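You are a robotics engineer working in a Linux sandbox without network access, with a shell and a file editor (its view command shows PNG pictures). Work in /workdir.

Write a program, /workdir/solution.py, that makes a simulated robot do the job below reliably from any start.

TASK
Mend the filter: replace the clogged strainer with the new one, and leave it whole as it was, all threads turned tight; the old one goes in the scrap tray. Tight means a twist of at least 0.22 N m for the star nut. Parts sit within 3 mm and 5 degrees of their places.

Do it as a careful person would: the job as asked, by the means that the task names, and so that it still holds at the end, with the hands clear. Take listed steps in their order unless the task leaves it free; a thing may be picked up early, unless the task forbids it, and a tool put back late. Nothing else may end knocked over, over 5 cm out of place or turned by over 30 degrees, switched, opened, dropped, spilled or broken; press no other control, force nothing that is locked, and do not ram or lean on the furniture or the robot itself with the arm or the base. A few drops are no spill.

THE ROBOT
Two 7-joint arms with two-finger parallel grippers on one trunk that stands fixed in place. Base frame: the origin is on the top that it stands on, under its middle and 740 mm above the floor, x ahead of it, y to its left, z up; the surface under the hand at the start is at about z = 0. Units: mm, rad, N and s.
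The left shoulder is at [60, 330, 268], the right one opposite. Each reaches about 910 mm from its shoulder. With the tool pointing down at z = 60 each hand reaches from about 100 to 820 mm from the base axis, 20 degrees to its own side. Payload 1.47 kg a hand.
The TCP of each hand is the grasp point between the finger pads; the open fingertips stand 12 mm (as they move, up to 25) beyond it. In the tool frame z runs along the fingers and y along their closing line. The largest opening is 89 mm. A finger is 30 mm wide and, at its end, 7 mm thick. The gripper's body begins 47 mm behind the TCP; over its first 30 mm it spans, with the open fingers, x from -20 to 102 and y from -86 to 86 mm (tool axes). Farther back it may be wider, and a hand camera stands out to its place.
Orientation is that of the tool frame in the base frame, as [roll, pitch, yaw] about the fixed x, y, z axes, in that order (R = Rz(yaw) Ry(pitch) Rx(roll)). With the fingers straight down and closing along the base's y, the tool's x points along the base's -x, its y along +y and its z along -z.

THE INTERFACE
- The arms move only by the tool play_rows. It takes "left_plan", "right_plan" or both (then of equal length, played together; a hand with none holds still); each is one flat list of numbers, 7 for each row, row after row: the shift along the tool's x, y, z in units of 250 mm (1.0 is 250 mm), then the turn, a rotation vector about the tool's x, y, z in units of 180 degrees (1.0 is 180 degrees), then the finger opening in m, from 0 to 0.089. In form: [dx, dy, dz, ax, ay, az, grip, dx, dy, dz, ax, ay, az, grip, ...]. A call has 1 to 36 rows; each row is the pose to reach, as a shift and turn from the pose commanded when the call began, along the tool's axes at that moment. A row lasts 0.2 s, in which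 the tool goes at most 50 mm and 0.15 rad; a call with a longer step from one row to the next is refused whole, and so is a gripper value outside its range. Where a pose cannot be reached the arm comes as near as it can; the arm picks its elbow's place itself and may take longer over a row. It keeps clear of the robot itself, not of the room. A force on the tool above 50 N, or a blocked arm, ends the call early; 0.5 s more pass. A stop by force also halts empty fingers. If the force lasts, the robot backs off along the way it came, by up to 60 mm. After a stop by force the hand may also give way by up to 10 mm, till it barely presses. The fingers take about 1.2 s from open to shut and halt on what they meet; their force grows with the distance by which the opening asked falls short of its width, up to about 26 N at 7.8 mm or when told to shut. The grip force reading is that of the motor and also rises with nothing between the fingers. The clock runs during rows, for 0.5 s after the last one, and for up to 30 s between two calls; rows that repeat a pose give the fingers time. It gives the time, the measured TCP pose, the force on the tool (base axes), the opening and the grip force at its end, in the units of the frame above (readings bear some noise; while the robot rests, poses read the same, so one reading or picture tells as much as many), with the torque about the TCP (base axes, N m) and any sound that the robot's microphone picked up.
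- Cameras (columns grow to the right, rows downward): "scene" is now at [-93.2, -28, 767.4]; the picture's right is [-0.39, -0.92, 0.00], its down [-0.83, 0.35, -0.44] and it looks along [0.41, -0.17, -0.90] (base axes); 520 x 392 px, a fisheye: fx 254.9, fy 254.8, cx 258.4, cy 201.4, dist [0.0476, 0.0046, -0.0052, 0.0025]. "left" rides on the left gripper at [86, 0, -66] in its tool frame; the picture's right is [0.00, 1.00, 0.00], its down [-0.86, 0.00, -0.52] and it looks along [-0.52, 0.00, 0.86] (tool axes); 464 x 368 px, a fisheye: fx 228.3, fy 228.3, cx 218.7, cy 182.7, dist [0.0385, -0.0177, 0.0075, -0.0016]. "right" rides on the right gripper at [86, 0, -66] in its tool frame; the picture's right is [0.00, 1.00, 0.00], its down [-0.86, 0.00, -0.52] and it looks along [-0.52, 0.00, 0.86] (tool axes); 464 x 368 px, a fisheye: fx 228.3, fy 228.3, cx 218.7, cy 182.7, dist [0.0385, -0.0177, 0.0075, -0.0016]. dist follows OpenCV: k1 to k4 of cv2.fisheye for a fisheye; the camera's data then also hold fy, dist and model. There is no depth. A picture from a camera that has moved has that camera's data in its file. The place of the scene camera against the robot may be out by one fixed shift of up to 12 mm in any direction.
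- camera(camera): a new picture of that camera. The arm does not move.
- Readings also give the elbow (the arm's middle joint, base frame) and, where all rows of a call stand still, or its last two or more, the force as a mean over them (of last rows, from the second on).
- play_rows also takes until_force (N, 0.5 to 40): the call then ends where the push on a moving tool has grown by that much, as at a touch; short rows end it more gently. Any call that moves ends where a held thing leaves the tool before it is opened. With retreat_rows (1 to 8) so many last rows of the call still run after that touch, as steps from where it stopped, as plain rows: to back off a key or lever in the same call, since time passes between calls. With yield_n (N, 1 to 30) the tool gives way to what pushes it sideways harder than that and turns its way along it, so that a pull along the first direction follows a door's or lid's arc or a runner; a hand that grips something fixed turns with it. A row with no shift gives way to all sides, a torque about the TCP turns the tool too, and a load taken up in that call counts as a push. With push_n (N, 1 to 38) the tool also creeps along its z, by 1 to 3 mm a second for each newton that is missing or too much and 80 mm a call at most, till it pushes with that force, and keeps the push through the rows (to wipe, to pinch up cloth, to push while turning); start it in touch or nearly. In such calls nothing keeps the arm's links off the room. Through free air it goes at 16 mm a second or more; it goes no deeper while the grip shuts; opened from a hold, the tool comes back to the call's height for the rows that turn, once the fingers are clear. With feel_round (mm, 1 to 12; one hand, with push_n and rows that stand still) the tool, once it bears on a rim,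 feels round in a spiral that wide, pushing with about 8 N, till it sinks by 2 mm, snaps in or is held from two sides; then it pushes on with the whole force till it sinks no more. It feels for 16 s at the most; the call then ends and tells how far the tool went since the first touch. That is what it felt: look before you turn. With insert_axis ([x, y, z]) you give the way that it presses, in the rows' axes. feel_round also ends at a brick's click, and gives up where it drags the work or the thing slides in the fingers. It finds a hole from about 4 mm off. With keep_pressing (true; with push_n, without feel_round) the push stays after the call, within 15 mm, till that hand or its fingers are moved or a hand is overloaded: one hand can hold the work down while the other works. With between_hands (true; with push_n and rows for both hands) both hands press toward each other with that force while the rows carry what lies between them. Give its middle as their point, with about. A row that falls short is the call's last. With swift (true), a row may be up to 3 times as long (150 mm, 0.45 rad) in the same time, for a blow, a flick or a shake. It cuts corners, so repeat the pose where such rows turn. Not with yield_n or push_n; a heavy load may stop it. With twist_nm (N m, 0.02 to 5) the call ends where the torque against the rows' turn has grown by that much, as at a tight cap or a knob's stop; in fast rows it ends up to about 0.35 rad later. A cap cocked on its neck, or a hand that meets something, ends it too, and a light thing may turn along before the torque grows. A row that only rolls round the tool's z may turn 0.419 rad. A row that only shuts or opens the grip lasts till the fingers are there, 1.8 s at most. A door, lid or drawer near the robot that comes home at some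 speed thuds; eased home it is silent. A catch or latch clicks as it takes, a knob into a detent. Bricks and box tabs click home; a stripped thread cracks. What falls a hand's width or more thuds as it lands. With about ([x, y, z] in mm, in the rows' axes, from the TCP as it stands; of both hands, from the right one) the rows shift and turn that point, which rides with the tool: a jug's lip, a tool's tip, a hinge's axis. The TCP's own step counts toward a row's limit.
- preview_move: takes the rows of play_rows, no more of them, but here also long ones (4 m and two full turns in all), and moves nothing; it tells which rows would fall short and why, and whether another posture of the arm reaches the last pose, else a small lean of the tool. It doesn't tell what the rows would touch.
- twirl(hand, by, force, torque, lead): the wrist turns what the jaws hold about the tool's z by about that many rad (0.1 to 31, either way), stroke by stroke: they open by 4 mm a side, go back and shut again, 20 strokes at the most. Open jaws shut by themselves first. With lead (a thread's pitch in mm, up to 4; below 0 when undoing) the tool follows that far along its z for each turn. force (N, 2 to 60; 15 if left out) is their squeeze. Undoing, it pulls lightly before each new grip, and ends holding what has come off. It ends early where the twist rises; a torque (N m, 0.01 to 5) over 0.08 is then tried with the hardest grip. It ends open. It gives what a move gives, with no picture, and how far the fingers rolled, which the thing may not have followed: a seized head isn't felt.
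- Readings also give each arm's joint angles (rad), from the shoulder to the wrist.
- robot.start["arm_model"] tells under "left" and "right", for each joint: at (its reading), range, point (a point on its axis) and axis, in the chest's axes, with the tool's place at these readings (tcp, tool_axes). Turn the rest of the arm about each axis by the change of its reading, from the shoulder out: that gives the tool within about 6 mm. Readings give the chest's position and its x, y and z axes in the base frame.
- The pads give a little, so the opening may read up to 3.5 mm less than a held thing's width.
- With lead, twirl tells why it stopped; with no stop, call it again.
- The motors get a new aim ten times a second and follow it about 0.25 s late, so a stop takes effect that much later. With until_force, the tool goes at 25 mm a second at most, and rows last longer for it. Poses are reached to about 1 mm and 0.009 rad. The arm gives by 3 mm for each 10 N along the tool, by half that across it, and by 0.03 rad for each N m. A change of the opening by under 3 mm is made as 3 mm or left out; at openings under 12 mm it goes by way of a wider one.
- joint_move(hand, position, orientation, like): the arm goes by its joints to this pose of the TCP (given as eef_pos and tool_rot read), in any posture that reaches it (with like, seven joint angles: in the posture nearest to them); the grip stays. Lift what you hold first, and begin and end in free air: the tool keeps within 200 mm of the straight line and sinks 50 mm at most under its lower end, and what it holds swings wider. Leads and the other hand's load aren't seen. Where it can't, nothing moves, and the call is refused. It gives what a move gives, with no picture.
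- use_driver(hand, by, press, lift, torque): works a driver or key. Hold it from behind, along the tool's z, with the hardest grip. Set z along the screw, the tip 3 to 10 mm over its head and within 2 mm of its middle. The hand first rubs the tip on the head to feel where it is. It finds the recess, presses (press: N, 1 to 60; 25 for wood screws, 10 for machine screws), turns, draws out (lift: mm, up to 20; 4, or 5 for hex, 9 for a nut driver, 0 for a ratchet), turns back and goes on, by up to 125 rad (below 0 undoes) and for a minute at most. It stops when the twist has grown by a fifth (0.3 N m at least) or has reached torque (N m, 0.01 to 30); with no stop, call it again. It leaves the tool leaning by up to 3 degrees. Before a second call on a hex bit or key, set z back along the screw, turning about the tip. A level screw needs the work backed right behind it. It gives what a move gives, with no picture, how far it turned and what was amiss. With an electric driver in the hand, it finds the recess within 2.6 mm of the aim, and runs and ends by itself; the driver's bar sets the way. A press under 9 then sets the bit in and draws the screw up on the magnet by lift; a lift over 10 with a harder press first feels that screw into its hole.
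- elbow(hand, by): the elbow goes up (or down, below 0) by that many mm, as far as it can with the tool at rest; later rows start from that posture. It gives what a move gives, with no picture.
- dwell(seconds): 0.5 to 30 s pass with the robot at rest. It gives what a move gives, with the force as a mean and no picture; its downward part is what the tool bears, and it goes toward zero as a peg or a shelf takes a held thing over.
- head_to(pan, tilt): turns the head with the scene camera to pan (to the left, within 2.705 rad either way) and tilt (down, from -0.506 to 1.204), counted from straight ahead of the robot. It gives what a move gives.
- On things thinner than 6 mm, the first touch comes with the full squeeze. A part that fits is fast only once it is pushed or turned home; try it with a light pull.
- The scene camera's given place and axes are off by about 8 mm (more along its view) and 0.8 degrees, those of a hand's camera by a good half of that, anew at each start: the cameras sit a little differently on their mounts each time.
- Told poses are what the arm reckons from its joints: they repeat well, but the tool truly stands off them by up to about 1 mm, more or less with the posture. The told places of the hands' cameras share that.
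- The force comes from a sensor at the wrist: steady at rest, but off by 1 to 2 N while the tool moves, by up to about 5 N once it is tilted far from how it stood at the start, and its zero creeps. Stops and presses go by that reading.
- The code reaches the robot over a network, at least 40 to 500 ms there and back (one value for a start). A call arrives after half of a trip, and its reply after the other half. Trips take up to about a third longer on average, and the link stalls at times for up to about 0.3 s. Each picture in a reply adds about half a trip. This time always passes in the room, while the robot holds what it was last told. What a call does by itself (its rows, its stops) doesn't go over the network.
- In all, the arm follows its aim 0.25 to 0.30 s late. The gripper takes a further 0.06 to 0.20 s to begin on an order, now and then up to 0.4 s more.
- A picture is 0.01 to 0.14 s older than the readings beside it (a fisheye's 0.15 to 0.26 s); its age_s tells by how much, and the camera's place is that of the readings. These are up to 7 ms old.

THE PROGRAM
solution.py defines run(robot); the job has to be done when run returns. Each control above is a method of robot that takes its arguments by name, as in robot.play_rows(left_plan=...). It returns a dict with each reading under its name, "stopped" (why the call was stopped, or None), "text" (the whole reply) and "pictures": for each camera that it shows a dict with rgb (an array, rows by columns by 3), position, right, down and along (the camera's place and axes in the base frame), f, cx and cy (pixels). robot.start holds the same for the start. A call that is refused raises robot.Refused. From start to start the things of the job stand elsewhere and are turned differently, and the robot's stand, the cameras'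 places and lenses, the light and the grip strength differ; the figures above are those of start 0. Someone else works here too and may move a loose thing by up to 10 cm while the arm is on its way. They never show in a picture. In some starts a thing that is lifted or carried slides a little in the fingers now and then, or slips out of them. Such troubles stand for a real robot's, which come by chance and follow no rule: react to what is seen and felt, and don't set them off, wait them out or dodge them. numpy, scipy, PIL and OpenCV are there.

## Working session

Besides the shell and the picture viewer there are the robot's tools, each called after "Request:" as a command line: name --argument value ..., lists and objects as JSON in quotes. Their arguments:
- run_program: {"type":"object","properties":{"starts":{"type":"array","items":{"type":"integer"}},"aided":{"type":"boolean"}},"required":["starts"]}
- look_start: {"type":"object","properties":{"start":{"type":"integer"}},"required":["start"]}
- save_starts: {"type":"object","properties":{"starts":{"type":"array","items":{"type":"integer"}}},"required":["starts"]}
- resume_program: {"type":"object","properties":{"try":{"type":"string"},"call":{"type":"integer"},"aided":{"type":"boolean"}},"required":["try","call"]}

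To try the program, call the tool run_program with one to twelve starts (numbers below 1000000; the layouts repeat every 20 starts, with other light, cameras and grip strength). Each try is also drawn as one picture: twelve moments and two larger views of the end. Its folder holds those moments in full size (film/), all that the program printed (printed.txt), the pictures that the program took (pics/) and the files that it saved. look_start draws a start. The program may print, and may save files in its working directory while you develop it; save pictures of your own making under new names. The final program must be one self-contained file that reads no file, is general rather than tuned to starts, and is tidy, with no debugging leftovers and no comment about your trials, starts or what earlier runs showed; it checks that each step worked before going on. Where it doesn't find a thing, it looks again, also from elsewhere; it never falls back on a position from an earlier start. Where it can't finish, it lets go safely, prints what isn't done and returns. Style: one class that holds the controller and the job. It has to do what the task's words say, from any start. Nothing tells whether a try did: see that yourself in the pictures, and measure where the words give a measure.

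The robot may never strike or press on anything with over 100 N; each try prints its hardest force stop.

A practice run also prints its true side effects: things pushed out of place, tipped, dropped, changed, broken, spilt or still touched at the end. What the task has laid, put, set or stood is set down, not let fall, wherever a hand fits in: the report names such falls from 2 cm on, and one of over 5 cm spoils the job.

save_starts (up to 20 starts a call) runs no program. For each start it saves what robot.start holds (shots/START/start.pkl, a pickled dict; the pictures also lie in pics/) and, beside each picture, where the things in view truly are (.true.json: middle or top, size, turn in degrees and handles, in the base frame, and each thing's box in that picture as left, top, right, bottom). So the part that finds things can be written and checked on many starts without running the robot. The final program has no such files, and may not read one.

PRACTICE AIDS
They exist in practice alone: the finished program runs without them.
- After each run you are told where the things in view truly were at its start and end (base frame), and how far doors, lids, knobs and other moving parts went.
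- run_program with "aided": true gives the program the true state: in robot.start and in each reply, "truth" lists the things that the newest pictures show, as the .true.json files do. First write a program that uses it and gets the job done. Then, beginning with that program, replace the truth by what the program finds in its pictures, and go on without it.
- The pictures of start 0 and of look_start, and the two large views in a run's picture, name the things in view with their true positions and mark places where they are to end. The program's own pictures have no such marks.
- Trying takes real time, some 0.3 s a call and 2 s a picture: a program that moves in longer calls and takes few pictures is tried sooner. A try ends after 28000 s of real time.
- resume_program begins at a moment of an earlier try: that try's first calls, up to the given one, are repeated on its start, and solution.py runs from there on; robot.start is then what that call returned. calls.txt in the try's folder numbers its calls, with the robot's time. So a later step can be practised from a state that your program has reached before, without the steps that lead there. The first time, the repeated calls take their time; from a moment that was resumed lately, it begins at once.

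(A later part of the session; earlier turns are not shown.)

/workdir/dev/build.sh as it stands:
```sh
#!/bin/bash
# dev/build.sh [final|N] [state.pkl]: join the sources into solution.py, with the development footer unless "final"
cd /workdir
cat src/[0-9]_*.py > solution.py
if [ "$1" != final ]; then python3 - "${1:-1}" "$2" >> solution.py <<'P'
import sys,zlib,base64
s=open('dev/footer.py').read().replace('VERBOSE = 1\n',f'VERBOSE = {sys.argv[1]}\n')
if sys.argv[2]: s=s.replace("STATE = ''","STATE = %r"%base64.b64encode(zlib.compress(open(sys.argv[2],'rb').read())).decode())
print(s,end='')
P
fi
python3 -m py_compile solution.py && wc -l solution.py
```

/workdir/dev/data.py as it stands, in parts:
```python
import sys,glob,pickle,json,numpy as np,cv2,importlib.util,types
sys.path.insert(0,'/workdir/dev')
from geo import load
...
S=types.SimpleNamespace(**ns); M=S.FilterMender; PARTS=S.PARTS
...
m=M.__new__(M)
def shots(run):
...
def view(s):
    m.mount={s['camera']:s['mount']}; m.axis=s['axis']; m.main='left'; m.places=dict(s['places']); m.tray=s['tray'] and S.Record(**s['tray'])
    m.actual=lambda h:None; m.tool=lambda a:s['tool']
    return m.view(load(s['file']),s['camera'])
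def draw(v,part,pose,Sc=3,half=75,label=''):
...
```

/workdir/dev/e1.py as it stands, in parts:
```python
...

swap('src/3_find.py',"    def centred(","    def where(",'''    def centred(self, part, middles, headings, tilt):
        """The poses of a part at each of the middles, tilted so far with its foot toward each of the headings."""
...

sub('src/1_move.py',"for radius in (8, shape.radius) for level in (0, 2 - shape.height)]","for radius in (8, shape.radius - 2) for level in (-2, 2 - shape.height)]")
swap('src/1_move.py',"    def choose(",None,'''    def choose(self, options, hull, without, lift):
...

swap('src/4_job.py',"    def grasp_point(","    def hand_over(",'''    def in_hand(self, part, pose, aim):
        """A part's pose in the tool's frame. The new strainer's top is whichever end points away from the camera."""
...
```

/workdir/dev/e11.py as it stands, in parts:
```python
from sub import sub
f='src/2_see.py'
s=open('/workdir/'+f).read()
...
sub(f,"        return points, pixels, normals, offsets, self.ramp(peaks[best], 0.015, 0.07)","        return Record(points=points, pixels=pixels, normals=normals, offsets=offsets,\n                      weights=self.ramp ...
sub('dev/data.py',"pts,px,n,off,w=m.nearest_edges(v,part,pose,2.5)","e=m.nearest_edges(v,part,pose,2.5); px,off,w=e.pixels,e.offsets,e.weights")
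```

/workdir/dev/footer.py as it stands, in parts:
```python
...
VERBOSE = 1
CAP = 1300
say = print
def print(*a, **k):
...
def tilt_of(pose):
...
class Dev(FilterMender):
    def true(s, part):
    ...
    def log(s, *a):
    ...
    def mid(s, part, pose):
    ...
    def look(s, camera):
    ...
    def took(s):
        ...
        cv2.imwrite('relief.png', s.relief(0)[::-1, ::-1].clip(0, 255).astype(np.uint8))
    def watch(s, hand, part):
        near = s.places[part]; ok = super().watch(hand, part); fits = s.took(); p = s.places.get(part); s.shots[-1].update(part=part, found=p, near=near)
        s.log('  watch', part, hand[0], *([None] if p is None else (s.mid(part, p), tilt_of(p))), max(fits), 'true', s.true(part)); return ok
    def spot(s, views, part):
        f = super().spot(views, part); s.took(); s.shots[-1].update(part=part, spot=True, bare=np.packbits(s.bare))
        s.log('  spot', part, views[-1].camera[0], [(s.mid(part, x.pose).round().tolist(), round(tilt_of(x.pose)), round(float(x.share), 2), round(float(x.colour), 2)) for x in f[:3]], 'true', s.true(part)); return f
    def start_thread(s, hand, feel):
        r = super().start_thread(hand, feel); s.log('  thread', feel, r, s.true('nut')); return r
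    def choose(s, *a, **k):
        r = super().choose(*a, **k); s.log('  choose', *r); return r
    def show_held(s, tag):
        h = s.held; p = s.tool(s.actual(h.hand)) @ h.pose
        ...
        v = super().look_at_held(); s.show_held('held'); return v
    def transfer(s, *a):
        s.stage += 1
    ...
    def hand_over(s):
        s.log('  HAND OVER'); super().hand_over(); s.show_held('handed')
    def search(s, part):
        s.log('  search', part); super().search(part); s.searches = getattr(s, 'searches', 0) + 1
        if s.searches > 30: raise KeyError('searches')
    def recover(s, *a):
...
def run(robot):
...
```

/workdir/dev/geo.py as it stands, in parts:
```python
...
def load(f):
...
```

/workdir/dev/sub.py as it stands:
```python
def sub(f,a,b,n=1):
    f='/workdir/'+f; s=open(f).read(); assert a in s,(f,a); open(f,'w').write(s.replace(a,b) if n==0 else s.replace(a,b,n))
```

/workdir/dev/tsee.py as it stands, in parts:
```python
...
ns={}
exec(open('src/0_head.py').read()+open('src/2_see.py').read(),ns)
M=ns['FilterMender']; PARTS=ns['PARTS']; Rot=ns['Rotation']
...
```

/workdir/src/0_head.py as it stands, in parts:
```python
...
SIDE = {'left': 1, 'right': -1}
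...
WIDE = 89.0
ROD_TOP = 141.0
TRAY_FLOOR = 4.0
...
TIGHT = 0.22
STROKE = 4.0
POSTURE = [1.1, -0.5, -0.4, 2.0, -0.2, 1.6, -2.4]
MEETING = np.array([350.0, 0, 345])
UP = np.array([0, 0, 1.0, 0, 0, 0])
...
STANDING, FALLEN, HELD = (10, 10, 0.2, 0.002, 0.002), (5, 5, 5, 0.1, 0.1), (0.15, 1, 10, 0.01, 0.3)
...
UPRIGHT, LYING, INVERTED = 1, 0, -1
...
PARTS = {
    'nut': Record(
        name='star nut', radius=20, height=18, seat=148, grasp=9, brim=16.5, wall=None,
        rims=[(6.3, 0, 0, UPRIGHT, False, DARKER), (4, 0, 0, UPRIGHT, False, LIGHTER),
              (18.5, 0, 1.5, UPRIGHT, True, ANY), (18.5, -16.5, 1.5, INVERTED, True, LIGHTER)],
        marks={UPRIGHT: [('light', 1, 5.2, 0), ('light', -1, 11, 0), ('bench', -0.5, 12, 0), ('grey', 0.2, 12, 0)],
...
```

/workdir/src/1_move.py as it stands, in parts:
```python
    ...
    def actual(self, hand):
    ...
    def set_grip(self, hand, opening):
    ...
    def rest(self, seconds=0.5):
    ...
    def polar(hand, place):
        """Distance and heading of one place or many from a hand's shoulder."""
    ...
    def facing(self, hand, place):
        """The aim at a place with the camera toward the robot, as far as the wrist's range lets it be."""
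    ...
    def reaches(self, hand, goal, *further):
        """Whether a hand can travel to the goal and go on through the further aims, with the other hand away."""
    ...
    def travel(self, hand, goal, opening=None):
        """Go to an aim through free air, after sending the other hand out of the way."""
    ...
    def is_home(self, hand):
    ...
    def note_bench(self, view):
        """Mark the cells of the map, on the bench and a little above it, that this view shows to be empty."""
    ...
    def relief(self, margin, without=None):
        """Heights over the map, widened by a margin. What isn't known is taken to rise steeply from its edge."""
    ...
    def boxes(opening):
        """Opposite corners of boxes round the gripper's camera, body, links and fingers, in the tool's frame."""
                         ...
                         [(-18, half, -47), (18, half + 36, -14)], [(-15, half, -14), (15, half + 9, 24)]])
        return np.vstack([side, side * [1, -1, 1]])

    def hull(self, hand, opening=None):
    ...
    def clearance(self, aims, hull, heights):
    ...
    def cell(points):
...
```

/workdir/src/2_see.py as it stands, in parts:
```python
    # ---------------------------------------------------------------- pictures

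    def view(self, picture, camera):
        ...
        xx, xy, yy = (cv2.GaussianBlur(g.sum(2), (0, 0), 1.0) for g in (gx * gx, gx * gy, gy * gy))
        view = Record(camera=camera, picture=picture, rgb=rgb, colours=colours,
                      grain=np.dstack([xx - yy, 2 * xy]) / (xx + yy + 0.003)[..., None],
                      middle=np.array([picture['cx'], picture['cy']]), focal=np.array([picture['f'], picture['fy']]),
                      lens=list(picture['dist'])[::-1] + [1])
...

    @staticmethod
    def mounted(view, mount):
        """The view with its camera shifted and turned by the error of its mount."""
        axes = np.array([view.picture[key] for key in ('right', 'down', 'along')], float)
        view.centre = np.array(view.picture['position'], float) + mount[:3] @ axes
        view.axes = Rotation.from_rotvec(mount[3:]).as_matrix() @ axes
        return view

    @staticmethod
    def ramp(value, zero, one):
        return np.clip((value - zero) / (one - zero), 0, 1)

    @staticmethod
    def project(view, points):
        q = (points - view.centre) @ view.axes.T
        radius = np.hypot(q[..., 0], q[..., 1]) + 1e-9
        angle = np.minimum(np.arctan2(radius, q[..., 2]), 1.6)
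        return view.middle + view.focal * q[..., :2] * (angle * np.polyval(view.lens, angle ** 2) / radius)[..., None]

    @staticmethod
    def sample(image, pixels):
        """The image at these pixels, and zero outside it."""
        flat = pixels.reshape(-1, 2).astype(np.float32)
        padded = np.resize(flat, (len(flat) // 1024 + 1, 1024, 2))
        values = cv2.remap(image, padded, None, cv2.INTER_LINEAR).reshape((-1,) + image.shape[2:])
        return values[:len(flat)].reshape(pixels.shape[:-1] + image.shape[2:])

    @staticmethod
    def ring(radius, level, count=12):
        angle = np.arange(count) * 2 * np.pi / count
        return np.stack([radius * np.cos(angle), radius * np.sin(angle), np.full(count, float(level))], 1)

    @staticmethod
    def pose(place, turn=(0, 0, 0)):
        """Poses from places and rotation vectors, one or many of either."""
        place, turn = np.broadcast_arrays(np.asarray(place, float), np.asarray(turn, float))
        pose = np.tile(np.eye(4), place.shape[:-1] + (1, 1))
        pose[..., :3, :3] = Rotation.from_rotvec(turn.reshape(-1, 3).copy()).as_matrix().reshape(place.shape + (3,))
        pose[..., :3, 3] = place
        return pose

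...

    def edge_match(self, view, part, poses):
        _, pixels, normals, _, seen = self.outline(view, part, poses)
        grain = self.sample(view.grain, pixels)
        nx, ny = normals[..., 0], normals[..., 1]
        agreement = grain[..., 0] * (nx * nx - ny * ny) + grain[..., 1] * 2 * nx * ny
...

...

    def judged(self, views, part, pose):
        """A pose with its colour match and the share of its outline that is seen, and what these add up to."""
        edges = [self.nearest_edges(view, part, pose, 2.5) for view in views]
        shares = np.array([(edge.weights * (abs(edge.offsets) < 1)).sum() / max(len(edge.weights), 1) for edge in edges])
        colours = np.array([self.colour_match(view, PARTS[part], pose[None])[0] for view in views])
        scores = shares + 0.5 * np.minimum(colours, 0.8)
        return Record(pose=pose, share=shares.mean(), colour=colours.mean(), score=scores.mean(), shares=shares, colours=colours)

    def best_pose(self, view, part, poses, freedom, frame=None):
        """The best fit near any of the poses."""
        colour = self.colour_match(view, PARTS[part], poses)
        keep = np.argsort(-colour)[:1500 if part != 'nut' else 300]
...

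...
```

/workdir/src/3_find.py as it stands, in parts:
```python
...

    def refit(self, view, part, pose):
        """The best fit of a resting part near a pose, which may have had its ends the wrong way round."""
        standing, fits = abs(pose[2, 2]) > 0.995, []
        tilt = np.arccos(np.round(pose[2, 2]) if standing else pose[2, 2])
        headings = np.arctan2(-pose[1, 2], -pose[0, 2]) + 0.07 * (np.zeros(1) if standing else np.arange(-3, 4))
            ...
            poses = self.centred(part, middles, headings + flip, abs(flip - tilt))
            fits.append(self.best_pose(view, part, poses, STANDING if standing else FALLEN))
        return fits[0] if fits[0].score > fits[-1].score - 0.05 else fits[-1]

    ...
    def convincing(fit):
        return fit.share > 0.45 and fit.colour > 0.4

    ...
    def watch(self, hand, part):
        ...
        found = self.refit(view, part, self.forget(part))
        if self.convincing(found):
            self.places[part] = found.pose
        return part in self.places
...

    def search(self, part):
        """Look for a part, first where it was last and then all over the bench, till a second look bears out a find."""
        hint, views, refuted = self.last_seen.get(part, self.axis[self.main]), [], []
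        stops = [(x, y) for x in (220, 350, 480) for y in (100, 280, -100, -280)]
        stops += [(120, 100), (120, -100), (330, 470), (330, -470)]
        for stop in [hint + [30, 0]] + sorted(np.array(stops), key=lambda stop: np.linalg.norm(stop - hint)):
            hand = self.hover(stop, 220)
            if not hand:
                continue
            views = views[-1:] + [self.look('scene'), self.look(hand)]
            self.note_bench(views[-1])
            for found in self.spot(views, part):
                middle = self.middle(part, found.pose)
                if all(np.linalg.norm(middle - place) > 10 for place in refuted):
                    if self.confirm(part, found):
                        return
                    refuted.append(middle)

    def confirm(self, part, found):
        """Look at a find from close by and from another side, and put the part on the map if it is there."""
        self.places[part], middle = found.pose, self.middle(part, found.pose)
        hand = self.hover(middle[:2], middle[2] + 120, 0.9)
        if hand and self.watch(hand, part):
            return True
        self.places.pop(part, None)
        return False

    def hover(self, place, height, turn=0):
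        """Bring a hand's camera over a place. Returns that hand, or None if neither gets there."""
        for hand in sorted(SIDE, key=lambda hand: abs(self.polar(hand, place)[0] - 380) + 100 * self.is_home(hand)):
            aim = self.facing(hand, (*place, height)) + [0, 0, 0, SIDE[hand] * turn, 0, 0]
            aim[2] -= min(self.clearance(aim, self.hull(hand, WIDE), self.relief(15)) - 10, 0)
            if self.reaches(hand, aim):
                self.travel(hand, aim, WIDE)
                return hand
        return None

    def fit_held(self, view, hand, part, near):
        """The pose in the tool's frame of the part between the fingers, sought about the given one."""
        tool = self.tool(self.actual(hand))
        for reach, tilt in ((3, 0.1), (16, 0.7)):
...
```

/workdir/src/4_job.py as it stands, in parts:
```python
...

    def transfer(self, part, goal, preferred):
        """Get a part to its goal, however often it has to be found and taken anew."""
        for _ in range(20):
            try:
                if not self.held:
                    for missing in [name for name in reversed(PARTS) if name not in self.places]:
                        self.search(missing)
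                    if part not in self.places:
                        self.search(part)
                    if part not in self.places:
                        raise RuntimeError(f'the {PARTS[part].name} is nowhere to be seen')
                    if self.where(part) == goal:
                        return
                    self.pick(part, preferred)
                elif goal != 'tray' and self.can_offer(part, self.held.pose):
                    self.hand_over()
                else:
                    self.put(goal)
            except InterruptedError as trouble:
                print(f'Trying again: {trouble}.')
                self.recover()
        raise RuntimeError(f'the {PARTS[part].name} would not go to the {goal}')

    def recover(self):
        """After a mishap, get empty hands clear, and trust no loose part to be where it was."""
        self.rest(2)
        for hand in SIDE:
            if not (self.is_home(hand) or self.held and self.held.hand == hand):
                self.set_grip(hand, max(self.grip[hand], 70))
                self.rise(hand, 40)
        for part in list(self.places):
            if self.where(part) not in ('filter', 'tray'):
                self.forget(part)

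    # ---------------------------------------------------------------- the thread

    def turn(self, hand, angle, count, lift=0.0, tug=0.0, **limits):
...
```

```bash
cd /workdir/dev && cat > e12.py <<'E'
from sub import sub
def swap(f,a,b,new):
    f='/workdir/'+f; s=open(f).read(); i=s.index(a); j=s.index(b,i); open(f,'w').write(s[:i]+new+s[j:])
f='src/2_see.py'
swap(f,'    def judged','    def best_pose','''    def judged(self, views, part, pose):
        """A pose with the share of its outline that is seen and its colour match; of several views, the second best."""
        fits = []
        for view in views:
            edges = self.nearest_edges(view, part, pose, 2.5)
            share = (edges.weights * (abs(edges.offsets) < 1)).sum() / max(len(edges.weights), 1)
            colour = self.colour_match(view, PARTS[part], pose[None])[0]
            fits.append(Record(pose=pose, share=share, colour=colour, score=share + 0.5 * min(colour, 0.8)))
        return sorted(fits, key=lambda fit: fit.score)[-2:][0]

''')
sub(f,"""        view = Record(camera=camera, picture=picture, rgb=rgb, colours=colours,
""","""        view = Record(camera=camera, picture=picture, rgb=rgb, colours=colours,
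                      tool=self.tool(self.actual(camera)) if camera in SIDE else None,
""")
f='src/3_find.py'
swap(f,'    def spot(','    def watch(','''    @staticmethod
    def convincing(fit):
        return fit.share > 0.75 or fit.share > 0.45 and fit.colour > 0.4

    def in_sight(self, view, points):
        """Which points lie near a hand's camera, in its picture and not behind the wide open gripper."""
        eye, ends = (self.carry(np.linalg.inv(view.tool), p) for p in (view.centre[None], points))
        depths = (self.boxes(WIDE)[2:, :, None] - eye) / (ends - eye + 1e-9)
        enters, leaves = depths.min(1).max(-1), depths.max(1).min(-1)
        framed = (abs(self.project(view, points) - view.middle) < view.middle - 10).all(1)
        return framed & (np.linalg.norm(ends - eye, axis=1) < 480) & ~((0 < enters) & (enters < leaves)).any(0)

    def occupied(self, views, points):
        """The points in sight of the last view that no view shows against the bench or tray and no known part fills."""
        for view in views[::-1]:
            ground = cv2.erode(view.colours['ground'], np.ones((3, 3) if view is views[-1] else (7, 7), np.uint8))
            points = points[self.sample(ground, self.project(view, points)) < 0.7]
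        for part, pose in self.places.items():
            spine = self.carry(pose, np.outer(np.linspace(0, -PARTS[part].height, 5), [0, 0, 1]))
            points = points[np.linalg.norm(points[:, None] - spine, axis=2).min(1) > 25]
        return points[self.in_sight(views[-1], points)]

    def candidates(self, views, part, stance):
        """A few rough poses on the bench, apart from each other, that suit the colours and edges in the last view."""
        view, shape, step = views[-1], PARTS[part], 3 if stance != LYING or part == 'nut' else 4
        middles = self.grid(np.arange(-60, 620, step), np.arange(-560, 560, step), [self.level(part, stance)])
        in_tray = self.tray_depth(*middles.T[:2]) > 0
        middles[:, 2] += TRAY_FLOOR * in_tray
        was_bare = cv2.dilate(self.bare[..., 0].astype(np.uint8), np.ones((3, 3), np.uint8))[self.cell(middles)] > 0
        middles = self.occupied(views, middles[was_bare | in_tray | (part == 'new')])
        beside = self.project(view, middles[:, None] + self.ring(shape.radius + 12, 0))
        middles = middles[self.sample(view.colours['ground'], beside).mean(1) > 0.25]
        if not len(middles):
            return []
        headings = np.arange(24) * np.pi / 12 if stance == LYING else [0]
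        poses = self.centred(part, middles, headings, (1 - stance) * np.pi / 2)
        colour = self.colour_match(view, shape, poses)
        keep = np.argsort(-colour)[:4000]
        return self.apart(poses[keep], np.minimum(colour[keep], 0.8) + self.edge_match(view, part, poses[keep]), 15)

    def spot(self, views, part):
        """Poses of a part that the last view makes likely, on the rod or on the bench and any way up."""
        on_rod = np.append(self.axis[self.main], PARTS[part].seat) + self.grid(*[np.arange(-3, 4)] * 2, range(30))
        fits = [self.best_pose(views[-1], part, self.pose(on_rod), (3, 3, 10, 0.03, 0.03))]
        for stance in PARTS[part].marks:
            fits += [self.refit(views[-1], part, pose) for pose in self.candidates(views, part, stance)]
        return [fit.pose for fit in sorted(filter(self.convincing, fits), key=lambda fit: -fit.score)]

    def perched(self, views, part):
        """The likeliest poses of a part that hangs or leans on the rod, bred from random ones."""
        shape, random = PARTS[part], np.random.default_rng(len(views))
        half, reach = shape.height / 2, shape.radius + shape.height / 4
        x, y, z, heading, rise = random.uniform((-reach, -reach, shape.seat - half, -np.pi, -1),
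                                                (reach, reach, ROD_TOP + half, np.pi, 1), (100000, 5)).T
        turns = Rotation.from_euler('ZY', np.column_stack([heading, -np.arccos(rise)])).as_rotvec()
        poses = self.pose(np.column_stack([x, y, z]) + [*self.axis[self.main], 0], turns)
        body = np.vstack([self.ring(shape.radius - 4, level, 6) for level in (half - 3, 3 - half)])
        top = self.pose([0, 0, half])

        def solid(view):
            colour = 0.5 * (part == 'nut') * view.colours['dark'] - view.colours['ground']
            return self.sample(colour, self.project(view, self.carry(poses, body))).mean(1)

        poses = poses[np.argsort(-sum(map(solid, views)))[:3000]]
        for blur, spread in ((3, 5), (3, 4), (2, 3), (2, 2), (1, 1.5), (1, 1)):
            score = sum(solid(view) + self.edge_match(view, part, poses @ top, blur) for view in views)
            best = np.array(self.apart(poses, score, spread, 40))
            changes = random.normal(size=(25, 6)) * spread * [1, 1, 1, 0.03, 0.03, 0.1 * (part == 'nut')]
            changes[0] = 0
            poses = (best[:, None] @ self.pose(changes[:, :3], changes[:, 3:])).reshape(-1, 4, 4)
        ends = best[0] @ self.pose(0, [(0, 0, 0), (np.pi, 0, 0)]) @ top
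        return [pose for pose in ends if self.stance(pose) in shape.marks]

    def borne_out(self, views, part, poses):
        """The best fit near any of the poses that two of the views agree on, if there is one."""
        fits = []
        for pose in poses:
            witnesses = [view for view in views if self.in_sight(view, self.middle(part, pose)[None])[0]]
            if len(witnesses) > 1:
                fits.append(self.fit(witnesses, part, pose, self.freedom(pose), pose[:3, :3]))
        return max((fit for fit in fits if fit.share > 0.55 and self.convincing(fit)),
                   key=lambda fit: fit.score, default=None)

''')
swap(f,'    def search(','    def fit_held(','''    def search(self, part):
        """Look for a part, first where it was last and then all over the bench, and at each find from other sides."""
        axis = self.axis[self.main]
        hint, views, followed = self.last_seen.get(part, axis), [], [axis]
        places = [hint, *self.grid((220, 350, 480), (100, 280, -100, -280)), *self.grid([130], (100, -100)),
                  *self.grid([330], (470, -470))]
        stops = [(place, 0) for place in places] + [(axis, turn) for turn in (1.3, 2.6, 3.9, 5.2)]
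        stops.sort(key=lambda stop: np.linalg.norm(stop[0] - hint))
        while stops:
            place, turn = stops.pop(0)
            hand = self.hover(place, turn)
            if not hand:
                continue
            views = views[-4:] + [self.look(hand)]
            self.note_bench(views[-1])
            poses = self.spot(views, part)
            found = self.borne_out(views, part, poses)
            if not found and place is axis and turn > 2:
                found = self.borne_out(views, part, self.perched(views[-4:], part))
            if found:
                self.places[part] = found.pose
                return True
            for place in [self.middle(part, pose)[:2] for pose in poses[:1]]:
                if np.linalg.norm(place - followed, axis=1).min() > 20:
                    followed.append(place)
                    stops[:0] = [(place, 0.9), (place, 2.2)]
        return False

    def hover(self, place, turn):
        """Point a hand's camera at a place from high above. Returns that hand, or None if neither gets there."""
        for hand in SIDE:
            if self.aim[hand][2] < LOOKOUT - 5:
                self.rise(hand, LOOKOUT - self.aim[hand][2])
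        for hand in sorted(SIDE, key=lambda hand: abs(self.polar(hand, place)[0] - 380) + 100 * self.is_home(hand)):
            aim = self.facing(hand, (*place, LOOKOUT)) + [0, 0, 0, SIDE[hand] * turn, 0, 0]
            aim[:2] -= 15 * turn * np.array([np.cos(aim[3]), np.sin(aim[3])])
            aim[2] -= min(self.clearance(aim, self.hull(hand, WIDE), self.relief(15)) - 10, 0)
            if self.reaches(hand, aim):
                self.travel(hand, aim, WIDE)
                return hand
        return None

''')
sub(f,"aim[:2] -= 15 * turn * np.array(","aim[:2] -= 45 * (turn > 0) * np.array(")
sub(f,'''    def refit(self, view, part, pose):
        """The best fit of a resting part near a pose, which may have had its ends the wrong way round."""
        standing, fits = abs(pose[2, 2]) > 0.995, []
''','''    @staticmethod
    def freedom(pose):
        return STANDING if abs(pose[2, 2]) > 0.995 else FALLEN

    def refit(self, view, part, pose):
        """The best fit of a resting part near a pose, which may have had its ends the wrong way round."""
        standing, fits = self.freedom(pose) is STANDING, []
''')
sub(f,"poses, STANDING if standing else FALLEN))","poses, self.freedom(pose)))")
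f='src/2_see.py'
sub(f,"""    def edge_match(self, view, part, poses):
        _, pixels, normals, _, seen = self.outline(view, part, poses)
        grain = self.sample(view.grain, pixels)
""","""    def edge_match(self, view, part, poses, blur=0):
        \"\"\"How well the picture's edges run along the outline at each pose.\"\"\"
        _, pixels, normals, _, seen = self.outline(view, part, poses)
        grain = self.sample(cv2.GaussianBlur(view.grain, (0, 0), blur) if blur else view.grain, pixels)
""")
sub('src/0_head.py',"STROKE = 4.0\n","STROKE = 4.0\nLOOKOUT = 235.0\n")
f='src/1_move.py'
sub(f,"""        return np.vstack([side, side * [1, -1, 1]])""","""        return np.stack([side, side * [1, -1, 1]], 1).reshape(-1, 2, 3)""")
f='src/4_job.py'
swap(f,'    def transfer(','    # -------','''    def transfer(self, part, goal, preferred):
        """Get a part to its goal, however often it has to be found and taken anew."""
        shaken = False
        for _ in range(24):
            try:
                if shaken:
                    self.recover()
                    shaken = False
                if not self.held:
                    for name in reversed(PARTS):
                        if not (name in self.places or self.search(name) or self.search(name)):
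                            raise RuntimeError(f'the {PARTS[name].name} is nowhere to be seen')
                    if self.where(part) == goal:
                        return
                    self.pick(part, preferred)
                elif goal != 'tray' and self.can_offer(part, self.held.pose):
                    self.hand_over()
                else:
                    self.put(goal)
            except InterruptedError as trouble:
                print(f'Trying again: {trouble}.')
                shaken = True
        raise RuntimeError(f'the {PARTS[part].name} would not go to the {goal}')

    def recover(self):
        """After a mishap, get empty hands clear, and trust no loose part to be where it was."""
        self.rest(2)
        for part in list(self.places):
            if not self.held and self.where(part) not in ('filter', 'tray'):
                self.forget(part)
        for hand in SIDE:
            if not (self.is_home(hand) or self.held and self.held.hand == hand):
                self.set_grip(hand, max(self.grip[hand], 70))
                self.rise(hand, 40)

''')
f='dev/footer.py'
swap(f,'    def spot(s','    def start_thread','''    def spot(s, views, part):
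        f = super().spot(views, part); s.took(); s.shots[-1].update(part=part, spot=True, bare=np.packbits(s.bare))
        s.log('  spot', part, views[-1].camera[0], s.aim[views[-1].camera][:4].round(1), [(s.mid(part, x).round().tolist(), round(tilt_of(x))) for x in f[:2]], 'true', s.true(part)); return f
    def borne_out(s, views, part, poses):
        f = super().borne_out(views, part, poses)
        if f: s.log('  FOUND', part, s.mid(part, f.pose).round(1), tilt_of(f.pose), round(float(f.share), 2), round(float(f.colour), 2), 'true', s.true(part))
        return f
''')
sub(f,"""s.log('  search', part); super().search(part); s.searches = getattr(s, 'searches', 0) + 1
        if s.searches > 30: raise KeyError('searches')""","""s.log('  search', part); r = super().search(part); s.searches = getattr(s, 'searches', 0) + 1
        if s.searches > 40: raise KeyError('searches')
        return r""")
sub('dev/data.py',"m.actual=lambda h:None; m.tool=lambda a:s['tool']","m.actual=lambda h:None; m.tool=lambda a:s['tool']\n    if 'bare' in s: m.bare=np.unpackbits(s['bare'])[:len(S.MAP_X)*len(S.MAP_Y)*2].reshape(len(S.MAP_X),-1,2)>0")
E
python3 e12.py && cat > t16.py <<'E'
from data import *
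import time
cases=pickle.load(open('/workdir/my/cases.pkl','rb'))
for r,part,c,t in cases:
    if len(sys.argv)>1 and f'{r}{part}' not in sys.argv[1:]: continue
    first=[s for s in shots(f'028_start{r}') if s.get('case')==part][0]; view(first)
    vs=[view(s) for s in c]; out=[]; t0=time.time()
    for k in range(1,len(vs)+1):
        poses=m.spot(vs[:k],part); f=m.borne_out(vs[:k],part,poses)
        if not f and k>3: f=m.borne_out(vs[:k],part,m.perched(vs[:k][-4:],part))
        err=lambda p:round(float(np.linalg.norm(m.middle(part,p)-t['centre'])))
        out.append(f"{[err(p) for p in poses[:2]]}"+(f"F{err(f.pose)}/t{np.degrees(np.arccos(f.pose[2,2])):.0f}/{f.share:.2f}/{f.colour:.2f}" if f else ''))
    print(r,part,np.round(t['centre'][:2]-c[0]['axis']['left']),t['centre'][2],t['tilt'],'|',' '.join(out),'%.0fs'%(time.time()-t0),flush=True)
E
timeout 570 python3 t16.py
```

```text
15 nut [121. 137.] 9.0 0 | [3, 3] [2, 2]F2/t0/0.85/0.51 [1, 1]F2/t0/0.93/0.42 [1, 1]F1/t0/0.92/0.43 [1, 1]F1/t0/0.93/0.57 37s
15 dome [-38.  87.] 31.0 94 | [2, 2] [3, 129]F1/t93/0.66/0.75 [42] [1, 1]F1/t93/0.86/0.75 [1, 1]F1/t94/0.87/0.74 37s
15 new [-103.   11.] 19.0 90 | [1, 1] [1, 3]F2/t90/0.60/0.80 [2, 8]F1/t90/0.73/0.69 [3, 7]F1/t91/0.79/0.99 [1, 1]F1/t90/0.80/1.00 26s
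15 old [-157. -183.] 19.0 90 | [4, 2] [384, 387] [4, 4]F1/t90/0.81/1.13 [3, 3]F1/t90/0.83/1.15 [4, 3]F1/t90/0.81/1.16 26s
16 nut [-1968.   182.] -720.0 90 | [2116, 2116] [1842, 2100] [2185, 2161] [] [2222, 2080] 52s
16 dome [-11.  19.] 133.0 38 | [112, 116] [97, 104] [55, 290] [107, 110]F1/t38/0.90/0.94 [315, 311]F1/t38/0.90/0.90 62s
17 nut [-143.  -30.] 9.0 180 | [2, 2] [1, 1]F2/t180/0.70/0.84 [13, 13]F2/t180/0.76/0.95 [16, 1]F2/t180/0.83/0.74 [2, 2]F2/t180/0.83/0.74 43s
17 dome [30. -5.] 138.0 47 | [59, 113] [107, 133] [] [268]F0/t47/0.84/0.50 [134, 134]F0/t47/0.86/0.68 63s
18 nut [ 33. -26.] 164.0 0 | [216, 216] [211, 212]F229/t180/0.67/0.92 [217, 217]F230/t180/0.75/0.67 [230, 230]F230/t180/0.70/1.06 [221, 230]F230/t180/0.70/1.07 44s
18 dome [135. 167.] 28.0 90 | [217] [197, 220] [4, 4]F5/t90/0.61/0.63 [268, 406] [3, 3]F2/t91/0.63/0.95 54s
18 new [183. 110.] 36.0 54 | [] [] [] [] [] 51s
18 old [77. 96.] 19.0 90 | [3, 6] [3, 4]F3/t91/0.67/0.76 [3, 2]F2/t90/0.87/0.95 [1, 1]F2/t90/0.90/0.88 [1, 1]F2/t90/0.91/0.87 30s
```

```bash
cd /workdir/dev && cat > t17.py <<'E'
from data import *
import cProfile,pstats
cases=pickle.load(open('/workdir/my/cases.pkl','rb'))
r,part,c,t=[x for x in cases if x[0]==16 and x[1]=='nut'][0]
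first=[s for s in shots(f'028_start{r}') if s.get('case')==part][0]; view(first); vs=[view(s) for s in c]
cProfile.run('m.spot(vs[:2],part)','/tmp/p'); pstats.Stats('/tmp/p').sort_stats('cumtime').print_stats(14)
for k in range(1,6):
    print([(m.middle(part,p).round(),round(np.degrees(np.arccos(p[2,2]))),round(m.judged([vs[k-1]],part,p).share,2),round(m.judged([vs[k-1]],part,p).colour,2)) for p in m.spot(vs[:k],part)])
E
python3 t17.py | grep -v '^$' | sed 's/np.float..//g; s/array//g' | cut -c1-260
```

```text
Mon Dec 28 17:34:48 2026    /tmp/p
         521718 function calls (521710 primitive calls) in 9.480 seconds
   Ordered by: cumulative time
   List reduced from 231 to 14 due to restriction <14>
   ncalls  tottime  percall  cumtime  percall filename:lineno(function)
        1    0.000    0.000    9.479    9.479 {built-in method builtins.exec}
        1    0.000    0.000    9.479    9.479 <string>:1(<module>)
        1    0.000    0.000    9.479    9.479 <string>:703(spot)
       19    0.056    0.003    6.776    0.357 <string>:512(best_pose)
      364    0.816    0.002    6.678    0.018 <string>:405(outline)
        9    0.001    0.000    6.255    0.695 <string>:652(refit)
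       22    0.088    0.004    5.537    0.252 <string>:449(edge_match)
     1456    0.010    0.000    3.911    0.003 <string>:429(<genexpr>)
     3440    3.181    0.001    3.597    0.001 <string>:368(project)
       57    0.138    0.002    2.868    0.050 <string>:474(fit)
        3    0.032    0.011    2.675    0.892 <string>:685(candidates)
      342    0.155    0.000    1.812    0.005 <string>:457(nearest_edges)
     3443    1.124    0.000    1.156    0.000 <string>:397(carry)
     9009    0.875    0.000    0.875    0.000 {method 'reduce' of 'numpy.ufunc' objects}
[(([ 237., -170.,   23.]), 100, (0.86), (0.36)), (([ 237., -170.,   23.]), 100, (0.86), (0.36)), (([362., 394.,   9.]), 180, (0.53), (0.48)), (([237., 187.,  18.]), 87, (0.48), (0.55))]
[(([-17.,  42.,  21.]), 86, (0.75), (0.33)), (([272.,  93.,  20.]), 90, (0.56), (0.49)), (([272.,  93.,  20.]), 90, (0.56), (0.49))]
[(([376., 374.,  19.]), 86, (0.54), (0.7)), (([339., 115.,  21.]), 89, (0.52), (0.4)), (([270., 230.,   9.]), 180, (0.49), (0.43))]
[]
[(([418., 436.,   9.]), 180, (0.52), (0.99)), (([264., 192.,   9.]), 180, (0.54), (0.56)), (([400., 433.,   9.]), 180, (0.48), (0.68)), (([404., 434.,  21.]), 99, (0.53), (0.5)), (([404., 434.,  21.]), 99, (0.53), (0.5))]
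```

```bash
cd /workdir/dev && python3 - <<'E'
from sub import sub
f='src/3_find.py'
sub(f,"return fit.share > 0.75 or fit.share > 0.45 and fit.colour > 0.4","return fit.share > 0.45 and fit.colour > 0.4")
sub(f,"""        return max((fit for fit in fits if fit.share > 0.55 and self.convincing(fit)),
                   key=lambda fit: fit.score, default=None)""","""        fits = [fit for fit in fits if fit.share > 0.55 and fit.colour > 0.3]
        return max(fits, key=lambda fit: fit.score, default=None)""")
sub(f,"        if self.convincing(found):\n            self.places[part] = found.pose","        if self.convincing(found) or found.share > 0.75:\n            self.places[part] = found.pose")
E
(python3 t16.py 19nut 20nut 20dome 20new 20old 21nut 21dome 21new 21old > /tmp/a.txt &  python3 t16.py 22nut 22dome 22new 22old 23nut 24nut 24dome 24old > /tmp/b.txt; wait); cat /tmp/a.txt /tmp/b.txt
```

```text
19 nut [-23. -18.] 164.0 0 | [411] [151, 151] [175, 152] [164, 163] [161, 166] 65s
20 nut [146.  94.] 9.0 0 | [1, 193] [1, 1]F1/t0/0.90/0.41 [144, 144] [1, 1]F1/t0/0.95/0.45 [2, 2]F1/t0/0.93/0.45 48s
20 dome [ 39. 119.] 28.0 90 | [2, 127] [231, 21] [4, 108]F2/t89/0.63/0.95 [1, 1]F1/t89/0.67/0.92 [2, 2]F1/t89/0.74/0.93 48s
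20 new [-1862.   153.] -721.0 90 | [] [] [] [] [] 52s
20 old [-70. 258.] 19.0 90 | [4, 4] [6] [] [2, 3]F0/t90/0.78/1.11 [287] 40s
21 nut [82. 17.] 19.0 90 | [179, 184] [161, 157] [1, 1]F1/t92/0.86/0.45 [13, 11] [1, 14]F1/t89/0.70/0.60 51s
21 dome [   8. -113.] 28.0 90 | [2, 41] [1, 1]F2/t89/0.81/0.98 [1, 1]F1/t91/0.76/0.98 [0, 1]F1/t89/0.85/1.00 [1, 1]F1/t89/0.83/0.98 44s
21 new [-72. 134.] 19.0 90 | [3, 4] [] [7]F2/t91/0.73/0.67 [4, 6]F2/t91/0.76/0.65 [1, 1]F2/t91/0.75/0.80 24s
21 old [  37. -108.] 18.0 90 | [2, 2] [1, 17] [2, 1]F1/t90/0.83/1.04 [1, 1]F1/t91/0.80/1.02 [12, 3]F1/t90/0.71/1.20 24s
22 nut [-80.  27.] 9.0 0 | [1, 1] [0, 0]F0/t0/0.93/0.47 [110, 110] [1, 1]F1/t0/0.81/0.66 [0, 0]F1/t0/0.91/0.51 46s
22 dome [116. -35.] 28.0 90 | [7, 28] [1, 1]F1/t91/0.59/0.74 [1, 141]F0/t90/0.80/0.83 [1, 12]F1/t89/0.82/0.85 [1, 1]F1/t89/0.78/0.84 49s
22 new [119.  51.] 19.0 90 | [1, 1] [2, 6]F1/t90/0.57/0.92 [3, 3]F1/t91/0.60/0.92 [1]F1/t89/0.57/0.88 [3, 1]F1/t89/0.76/1.00 30s
22 old [ 139. -144.] 19.0 90 | [29, 8] [1, 1] [1, 1]F0/t90/0.62/1.11 [2, 18]F0/t90/0.69/1.18 [1, 1]F1/t90/0.67/1.18 27s
23 nut [ 5. 10.] 146.0 31 | [139, 139] [158, 195] [140, 160] [141, 141]F1/t30/0.91/0.54 [150, 140]F0/t30/0.91/0.53 58s
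24 nut [ 159. -244.] 9.0 0 | [344, 550] [1, 1]F1/t0/0.90/0.35 [513, 274] [434, 28] [334, 341] 60s
24 dome [98.  4.] 28.0 90 | [1, 1] [2, 2] [1, 1]F1/t89/0.74/1.00 [1, 1]F1/t89/0.79/1.00 [113, 3]F1/t89/0.79/1.00 47s
24 old [  62. -119.] 19.0 90 | [4, 4] [2, 3]F1/t91/0.87/0.63 [1, 1]F1/t90/0.79/1.16 [2, 4]F1/t90/0.87/1.14 [9, 11]F1/t90/0.88/0.63 27s
```

```bash
cd /workdir && sed -i 's/^CAP = 1300/CAP = 2200/' dev/footer.py && dev/build.sh 1 && cat dev/x2.py >> solution.py && python3 -m py_compile solution.py && python3 -m pyflakes solution.py 2>/dev/null | head
```

```text
1339 solution.py
```

Request:
run_program --starts '[25,26,27,28]' --aided true

```text
start 25: the program ran to its end; ended at 5884 s after 2200 calls; force stops 1, the hardest at 57 N; side effects: wj filter bowl on the floor; wj mesh old was dropped, not set down; picture: runs/029_start25/film.png
truly, at the start (base frame, mm): strainer middle [185.0, 99.0, 36.0], turned -51.0 degrees; filter dome middle [240.0, 200.0, 85.0], turned -90.0 degrees; star nut middle [240.0, 200.0, 139.0], turned -90.0 degrees; clogged strainer middle [240.0, 200.0, 76.0], turned -90.0 degrees; scrap top [270.0, -160.0, 4.0], turned -90.0 degrees; leaflet middle [425.0, 229.0, 133.0], turned -84.0 degrees; scrap tray middle [270.0, -160.0, 18.0], turned -90.0 degrees
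truly, at the end (base frame, mm): strainer middle [185.0, 99.0, 36.0], turned -51.0 degrees; star nut middle [218.0, 58.0, 9.0], turned -113.0 degrees; clogged strainer middle [253.0, 80.0, 36.0], turned -121.0 degrees; scrap top [270.0, -160.0, 4.0], turned -90.0 degrees; scrap tray middle [270.0, -160.0, 18.0], turned -90.0 degrees; leaflet middle [433.0, 188.0, 133.0], turned -89.0 degrees
seconds)
                    ~~~~~~~~~~~~~~~~^^^^^^^^^^^^^^^^^
  File "solution.py", line 1230, in call
    if s.n > CAP: raise KeyError('cap')
                  ^^^^^^^^^^^^^^^^^^^^^
KeyError: 'cap'

start 26: the program ran to its end; ended at 2613 s after 1074 calls; force stops 0; side effects: wj filter nut on the floor; picture: runs/029_start26/film.png
truly, at the start (base frame, mm): strainer middle [370.0, 62.0, 36.0], turned -60.0 degrees; filter dome middle [290.0, 100.0, 85.0], turned -90.0 degrees; star nut middle [290.0, 100.0, 139.0], turned -90.0 degrees; clogged strainer middle [290.0, 100.0, 76.0], turned -90.0 degrees; scrap top [320.0, -260.0, 4.0], turned -90.0 degrees; leaflet middle [551.0, 172.0, 133.0], turned -85.0 degrees; scrap tray middle [320.0, -260.0, 18.0], turned -90.0 degrees
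truly, at the end (base frame, mm): strainer middle [370.0, 62.0, 36.0], turned -60.0 degrees; filter dome middle [290.0, 100.0, 85.0], turned -90.0 degrees; clogged strainer middle [290.0, 100.0, 76.0], turned -90.0 degrees; scrap top [320.0, -260.0, 4.0], turned -90.0 degrees; scrap tray middle [320.0, -260.0, 18.0], turned -90.0 degrees

start 27: the program ran to its end; ended at 2988 s after 1147 calls; force stops 0; side effects: none; picture: runs/029_start27/film.png
truly, at the start (base frame, mm): strainer middle [254.0, 355.0, 36.0], turned 79.0 degrees; filter dome middle [240.0, 200.0, 85.0], turned -90.0 degrees; star nut middle [240.0, 200.0, 139.0], turned -90.0 degrees; clogged strainer middle [240.0, 200.0, 76.0], turned -90.0 degrees; scrap top [270.0, -160.0, 4.0], turned -90.0 degrees; leaflet middle [448.0, 192.0, 133.0], turned -81.0 degrees; scrap tray middle [270.0, -160.0, 18.0], turned -90.0 degrees; parts tub middle [550.0, 650.0, 35.0], turned -3.0 degrees
truly, at the end (base frame, mm): strainer middle [147.0, 346.0, 18.0], turned 16.0 degrees; filter dome middle [278.0, 30.0, 45.0], turned 81.0 degrees; star nut middle [-75.0, 127.0, 9.0], turned -56.0 degrees; clogged strainer middle [276.0, -148.0, 40.0], turned -69.0 degrees; scrap top [270.0, -160.0, 4.0], turned -90.0 degrees; leaflet middle [450.0, 192.0, 133.0], turned -81.0 degrees; scrap tray middle [270.0, -160.0, 18.0], turned -90.0 degrees
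                ~~~~~~~~~~~^^^^^^
  File "solution.py", line 1324, in search
    if s.searches > 40: raise KeyError('searches')
                        ^^^^^^^^^^^^^^^^^^^^^^^^^^
KeyError: 'searches'

start 28: the program ran to its end; ended at 1529 s after 707 calls; force stops 0; side effects: none; picture: runs/029_start28/film.png
truly, at the start (base frame, mm): strainer middle [247.0, 309.0, 36.0], turned 20.0 degrees; filter dome middle [290.0, 50.0, 85.0], turned -90.0 degrees; star nut middle [290.0, 50.0, 139.0], turned -90.0 degrees; clogged strainer middle [290.0, 50.0, 76.0], turned -90.0 degrees; scrap top [320.0, -310.0, 4.0], turned -90.0 degrees; leaflet middle [546.0, -2.0, 133.0], turned -80.0 degrees; scrap tray middle [320.0, -310.0, 18.0], turned -90.0 degrees
truly, at the end (base frame, mm): strainer middle [290.0, 50.0, 76.0], turned -17.0 degrees; filter dome middle [291.0, 49.0, 85.0], turned 60.0 degrees; star nut middle [290.0, 50.0, 139.0], turned 90.0 degrees; clogged strainer middle [325.0, -294.0, 23.0], turned 74.0 degrees; scrap top [320.0, -310.0, 4.0], turned -90.0 degrees; scrap tray middle [320.0, -310.0, 18.0], turned -90.0 degrees; parts tub middle [600.0, 500.0, 35.0], turned -3.0 degrees
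```

```bash
cd /workdir; grep -v "  spot\|  bias" runs/029_start25/log.txt | sed 's/  */ /g; s/\[ /[/g; s/ \]/]/g' | cut -c1-150 | tail -n +4 | head -90
```

```text
#67 t=72 TRANSFER nut bench left
#67 t=72 search new
#76 t=90 FOUND new [184.8 99.1 36.] 0.0 0.79 0.44 true (185 99 36 t0 y-51)
#78 t=101 choose left [240.54 200.34 157. 0. 0. -0.]
#81 t=104 watch nut l [240.65 200.43 139.01] 0.0 (0.87, 0.67) true (240 200 139 t0 y-90)
#84 t=110 watch nut l [240.7 199.99 139.03] 0.0 (0.76, 0.81) true (240 200 139 t0 y-90)
#87 t=113 watch nut l [240.8 199.76 139.08] 0.0 (0.81, 0.73) true (240 200 139 t0 y-90)
#91 t=118 hold nut [0.38 -0.13 7.91] [0.18 -0.02] mid [240.9 199.77 139.09] true (240 200 139 t0 y-90) gap 40.0 26.9 F [-0.24 -0.09 0.16] [(0.81, 0.81
#113 t=206 unscrewed (240 200 155 t0 y44)
#115 t=207 choose left [180.41 -9.87 31.91 0. -0. 0.]
 #116 t=212.5 stopped: | heard: thud
#116 t=212 INJECTED DROP nut [202.92 69.82 177.3 1.52 -0. 0.]
Trying again: drop.
#116 t=212 RECOVER {'nut': '(219 59 9 t0 y-112)', 'dome': '(240 200 85 t0 y-90)', 'new': '(185 99 36 t0 y-51)', 'old': '(240 200 76 t0 y-90)'}
#119 t=217 then {'nut': '(219 59 9 t0 y-112)', 'dome': '(240 200 85 t0 y-90)', 'new': '(185 99 36 t0 y-51)', 'old': '(240 200 76 t0 y-90)'}
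#119 t=217 search new
#128 t=232 FOUND new [185.2 100. 36.] 0.0 0.69 1.0 true (185 99 36 t0 y-51)
#128 t=232 search nut
#136 t=256 FOUND nut [218.9 59.1 9.] 0.0 0.92 0.42 true (219 59 9 t0 y-112)
#136 t=256 TRANSFER dome bench left
#137 t=256 choose left [240.54 200.34 122. 0. 0. -0.]
#140 t=271 watch dome l [240.13 200.05 85.02] 0.0 (0.75, 0.79) true (240 200 85 t0 y-90)
#143 t=275 watch dome l [240.88 200.07 85.03] 0.1 (0.72, 0.78) true (240 200 85 t0 y-90)
#146 t=280 watch dome l [240.55 200.04 85.18] 0.0 (0.79, 0.75) true (240 200 85 t0 y-90)
#150 t=284 hold dome [0.21 -0.13 -8.39] [-0.28 -0.1] mid [240.41 199.8 85.19] true (240 200 85 t0 y-90) gap 56.0 27.6 F [-0.09 -0.54 0.65] [(0.8, 0.75
#152 t=290 choose left [140.26 -9.95 87.61 0. 0. 0.]
 #153 t=292.8 stopped: | heard: thud
#153 t=293 INJECTED DROP dome [207.12 130.04 234.78 0. 0. 0.]
Trying again: drop.
#153 t=293 RECOVER {'nut': '(219 59 9 t0 y-112)', 'dome': '(-184 -128 -7 t145 y145)', 'new': '(185 99 36 t0 y-51)', 'old': '(240 200 76 t0 y-90)'}
 #154 t=295.4 stopped: | heard: thud, thud
#156 t=298 then {'nut': '(219 59 9 t0 y-112)', 'dome': '(210 86 -712 t90 y90)', 'new': '(185 99 36 t0 y-51)', 'old': '(240 200 76 t0 y-90)'}
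#156 t=298 search new
#164 t=310 FOUND new [185.1 99.9 36.] 0.0 0.72 1.0 true (185 99 36 t0 y-51)
#164 t=310 search dome
Trying again: the left hand was stopped: out of reach.
#354 t=914 RECOVER {'nut': '(219 59 9 t0 y-112)', 'dome': '(210 86 -712 t90 y90)', 'new': '(185 99 36 t0 y-51)', 'old': '(240 200 76 t0 y-90)'}
 #357 t=918.4 stopped: stopped in row 1 (left hand): the held thing left the tool; the commanded pose is now the measured one | 
Trying again: the left hand was stopped: stopped in row 1 (left hand): the held thing left the tool; the commanded pose is now the measured one.
#357 t=918 RECOVER {'nut': '(219 59 9 t0 y-112)', 'dome': '(210 86 -712 t90 y90)', 'new': '(185 99 36 t0 y-51)', 'old': '(240 200 76 t0 y-90)'}
#360 t=923 then {'nut': '(219 59 9 t0 y-112)', 'dome': '(210 86 -712 t90 y90)', 'new': '(185 99 36 t0 y-51)', 'old': '(240 200 76 t0 y-90)'}
#360 t=923 search new
#369 t=937 FOUND new [185.3 100.1 36.] 0.0 0.71 1.0 true (185 99 36 t0 y-51)
#369 t=937 search dome
Trying again: the left hand was stopped: out of reach.
#556 t=1504 RECOVER {'nut': '(219 59 9 t0 y-112)', 'dome': '(210 86 -712 t90 y90)', 'new': '(185 99 36 t0 y-51)', 'old': '(240 200 76 t0 y-90)'}
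 #559 t=1508.3 stopped: stopped in row 1 (left hand): the held thing left the tool; the commanded pose is now the measured one | 
Trying again: the left hand was stopped: stopped in row 1 (left hand): the held thing left the tool; the commanded pose is now the measured one.
#559 t=1508 RECOVER {'nut': '(219 59 9 t0 y-112)', 'dome': '(210 86 -712 t90 y90)', 'new': '(185 99 36 t0 y-51)', 'old': '(240 200 76 t0 y-90)'}
#562 t=1514 then {'nut': '(219 59 9 t0 y-112)', 'dome': '(210 86 -712 t90 y90)', 'new': '(185 99 36 t0 y-51)', 'old': '(240 200 76 t0 y-90)'}
#562 t=1514 search new
#571 t=1528 FOUND new [185.4 100.1 36.] 0.0 0.74 1.0 true (185 99 36 t0 y-51)
#571 t=1528 search dome
Trying again: the left hand was stopped: out of reach.
#739 t=2070 RECOVER {'nut': '(219 59 9 t0 y-112)', 'dome': '(210 86 -712 t90 y90)', 'new': '(185 99 36 t0 y-51)', 'old': '(240 200 76 t0 y-90)'}
Trying again: the left hand was stopped: out of reach.
#742 t=2074 RECOVER {'nut': '(219 59 9 t0 y-112)', 'dome': '(210 86 -712 t90 y90)', 'new': '(185 99 36 t0 y-51)', 'old': '(240 200 76 t0 y-90)'}
#745 t=2079 then {'nut': '(219 59 9 t0 y-112)', 'dome': '(210 86 -712 t90 y90)', 'new': '(185 99 36 t0 y-51)', 'old': '(240 200 76 t0 y-90)'}
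#745 t=2079 search new
#754 t=2094 FOUND new [185.3 99.8 36.] 0.0 0.7 1.0 true (185 99 36 t0 y-51)
#754 t=2094 search dome
Trying again: the left hand was stopped: out of reach.
#909 t=2549 RECOVER {'nut': '(219 59 9 t0 y-112)', 'dome': '(210 86 -712 t90 y90)', 'new': '(185 99 36 t0 y-51)', 'old': '(240 200 76 t0 y-90)'}
Trying again: the left hand was stopped: out of reach.
#912 t=2554 RECOVER {'nut': '(219 59 9 t0 y-112)', 'dome': '(210 86 -712 t90 y90)', 'new': '(185 99 36 t0 y-51)', 'old': '(240 200 76 t0 y-90)'}
#915 t=2559 then {'nut': '(219 59 9 t0 y-112)', 'dome': '(210 86 -712 t90 y90)', 'new': '(185 99 36 t0 y-51)', 'old': '(240 200 76 t0 y-90)'}
#915 t=2559 search new
#924 t=2572 FOUND new [185.2 99.8 36.] 0.0 0.72 1.0 true (185 99 36 t0 y-51)
#924 t=2572 search dome
Trying again: the left hand was stopped: out of reach.
#1116 t=3082 RECOVER {'nut': '(219 59 9 t0 y-112)', 'dome': '(210 86 -712 t90 y90)', 'new': '(185 99 36 t0 y-51)', 'old': '(240 200 76 t0 y-90)'}
Trying again: the left hand was stopped: out of reach.
#1119 t=3087 RECOVER {'nut': '(219 59 9 t0 y-112)', 'dome': '(210 86 -712 t90 y90)', 'new': '(185 99 36 t0 y-51)', 'old': '(240 200 76 t0 y-90)'}
#1122 t=3091 then {'nut': '(219 59 9 t0 y-112)', 'dome': '(210 86 -712 t90 y90)', 'new': '(185 99 36 t0 y-51)', 'old': '(240 200 76 t0 y-90)'}
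#1122 t=3091 search new
#1131 t=3105 FOUND new [185.2 99.7 36.] 0.0 0.67 1.0 true (185 99 36 t0 y-51)
#1131 t=3105 search dome
#1205 t=3298 FOUND dome [294.7 225.2 21.1] 84.4 0.56 0.56 true (210 86 -712 t90 y90)
#1205 t=3298 search nut
#1213 t=3317 FOUND nut [219.3 58.7 9.] 0.0 0.92 0.5 true (219 59 9 t0 y-112)
#1213 t=3317 choose None None
Trying again: no hand can get at the dome.
#1213 t=3317 RECOVER {'nut': '(219 59 9 t0 y-112)', 'dome': '(210 86 -712 t90 y90)', 'new': '(185 99 36 t0 y-51)', 'old': '(240 200 76 t0 y-90)'}
#1216 t=3327 then {'nut': '(219 59 9 t0 y-112)', 'dome': '(210 86 -712 t90 y90)', 'new': '(185 99 36 t0 y-51)', 'old': '(240 200 76 t0 y-90)'}
#1216 t=3327 search new
#1224 t=3337 FOUND new [185.5 99.5 36.] 0.0 0.7 1.0 true (185 99 36 t0 y-51)
#1224 t=3337 search dome
Trying again: the left hand was stopped: out of reach.
#1327 t=3681 RECOVER {'nut': '(219 59 9 t0 y-112)', 'dome': '(210 86 -712 t90 y90)', 'new': '(185 99 36 t0 y-51)', 'old': '(240 200 76 t0 y-90)'}
Trying again: the left hand was stopped: out of reach.
```

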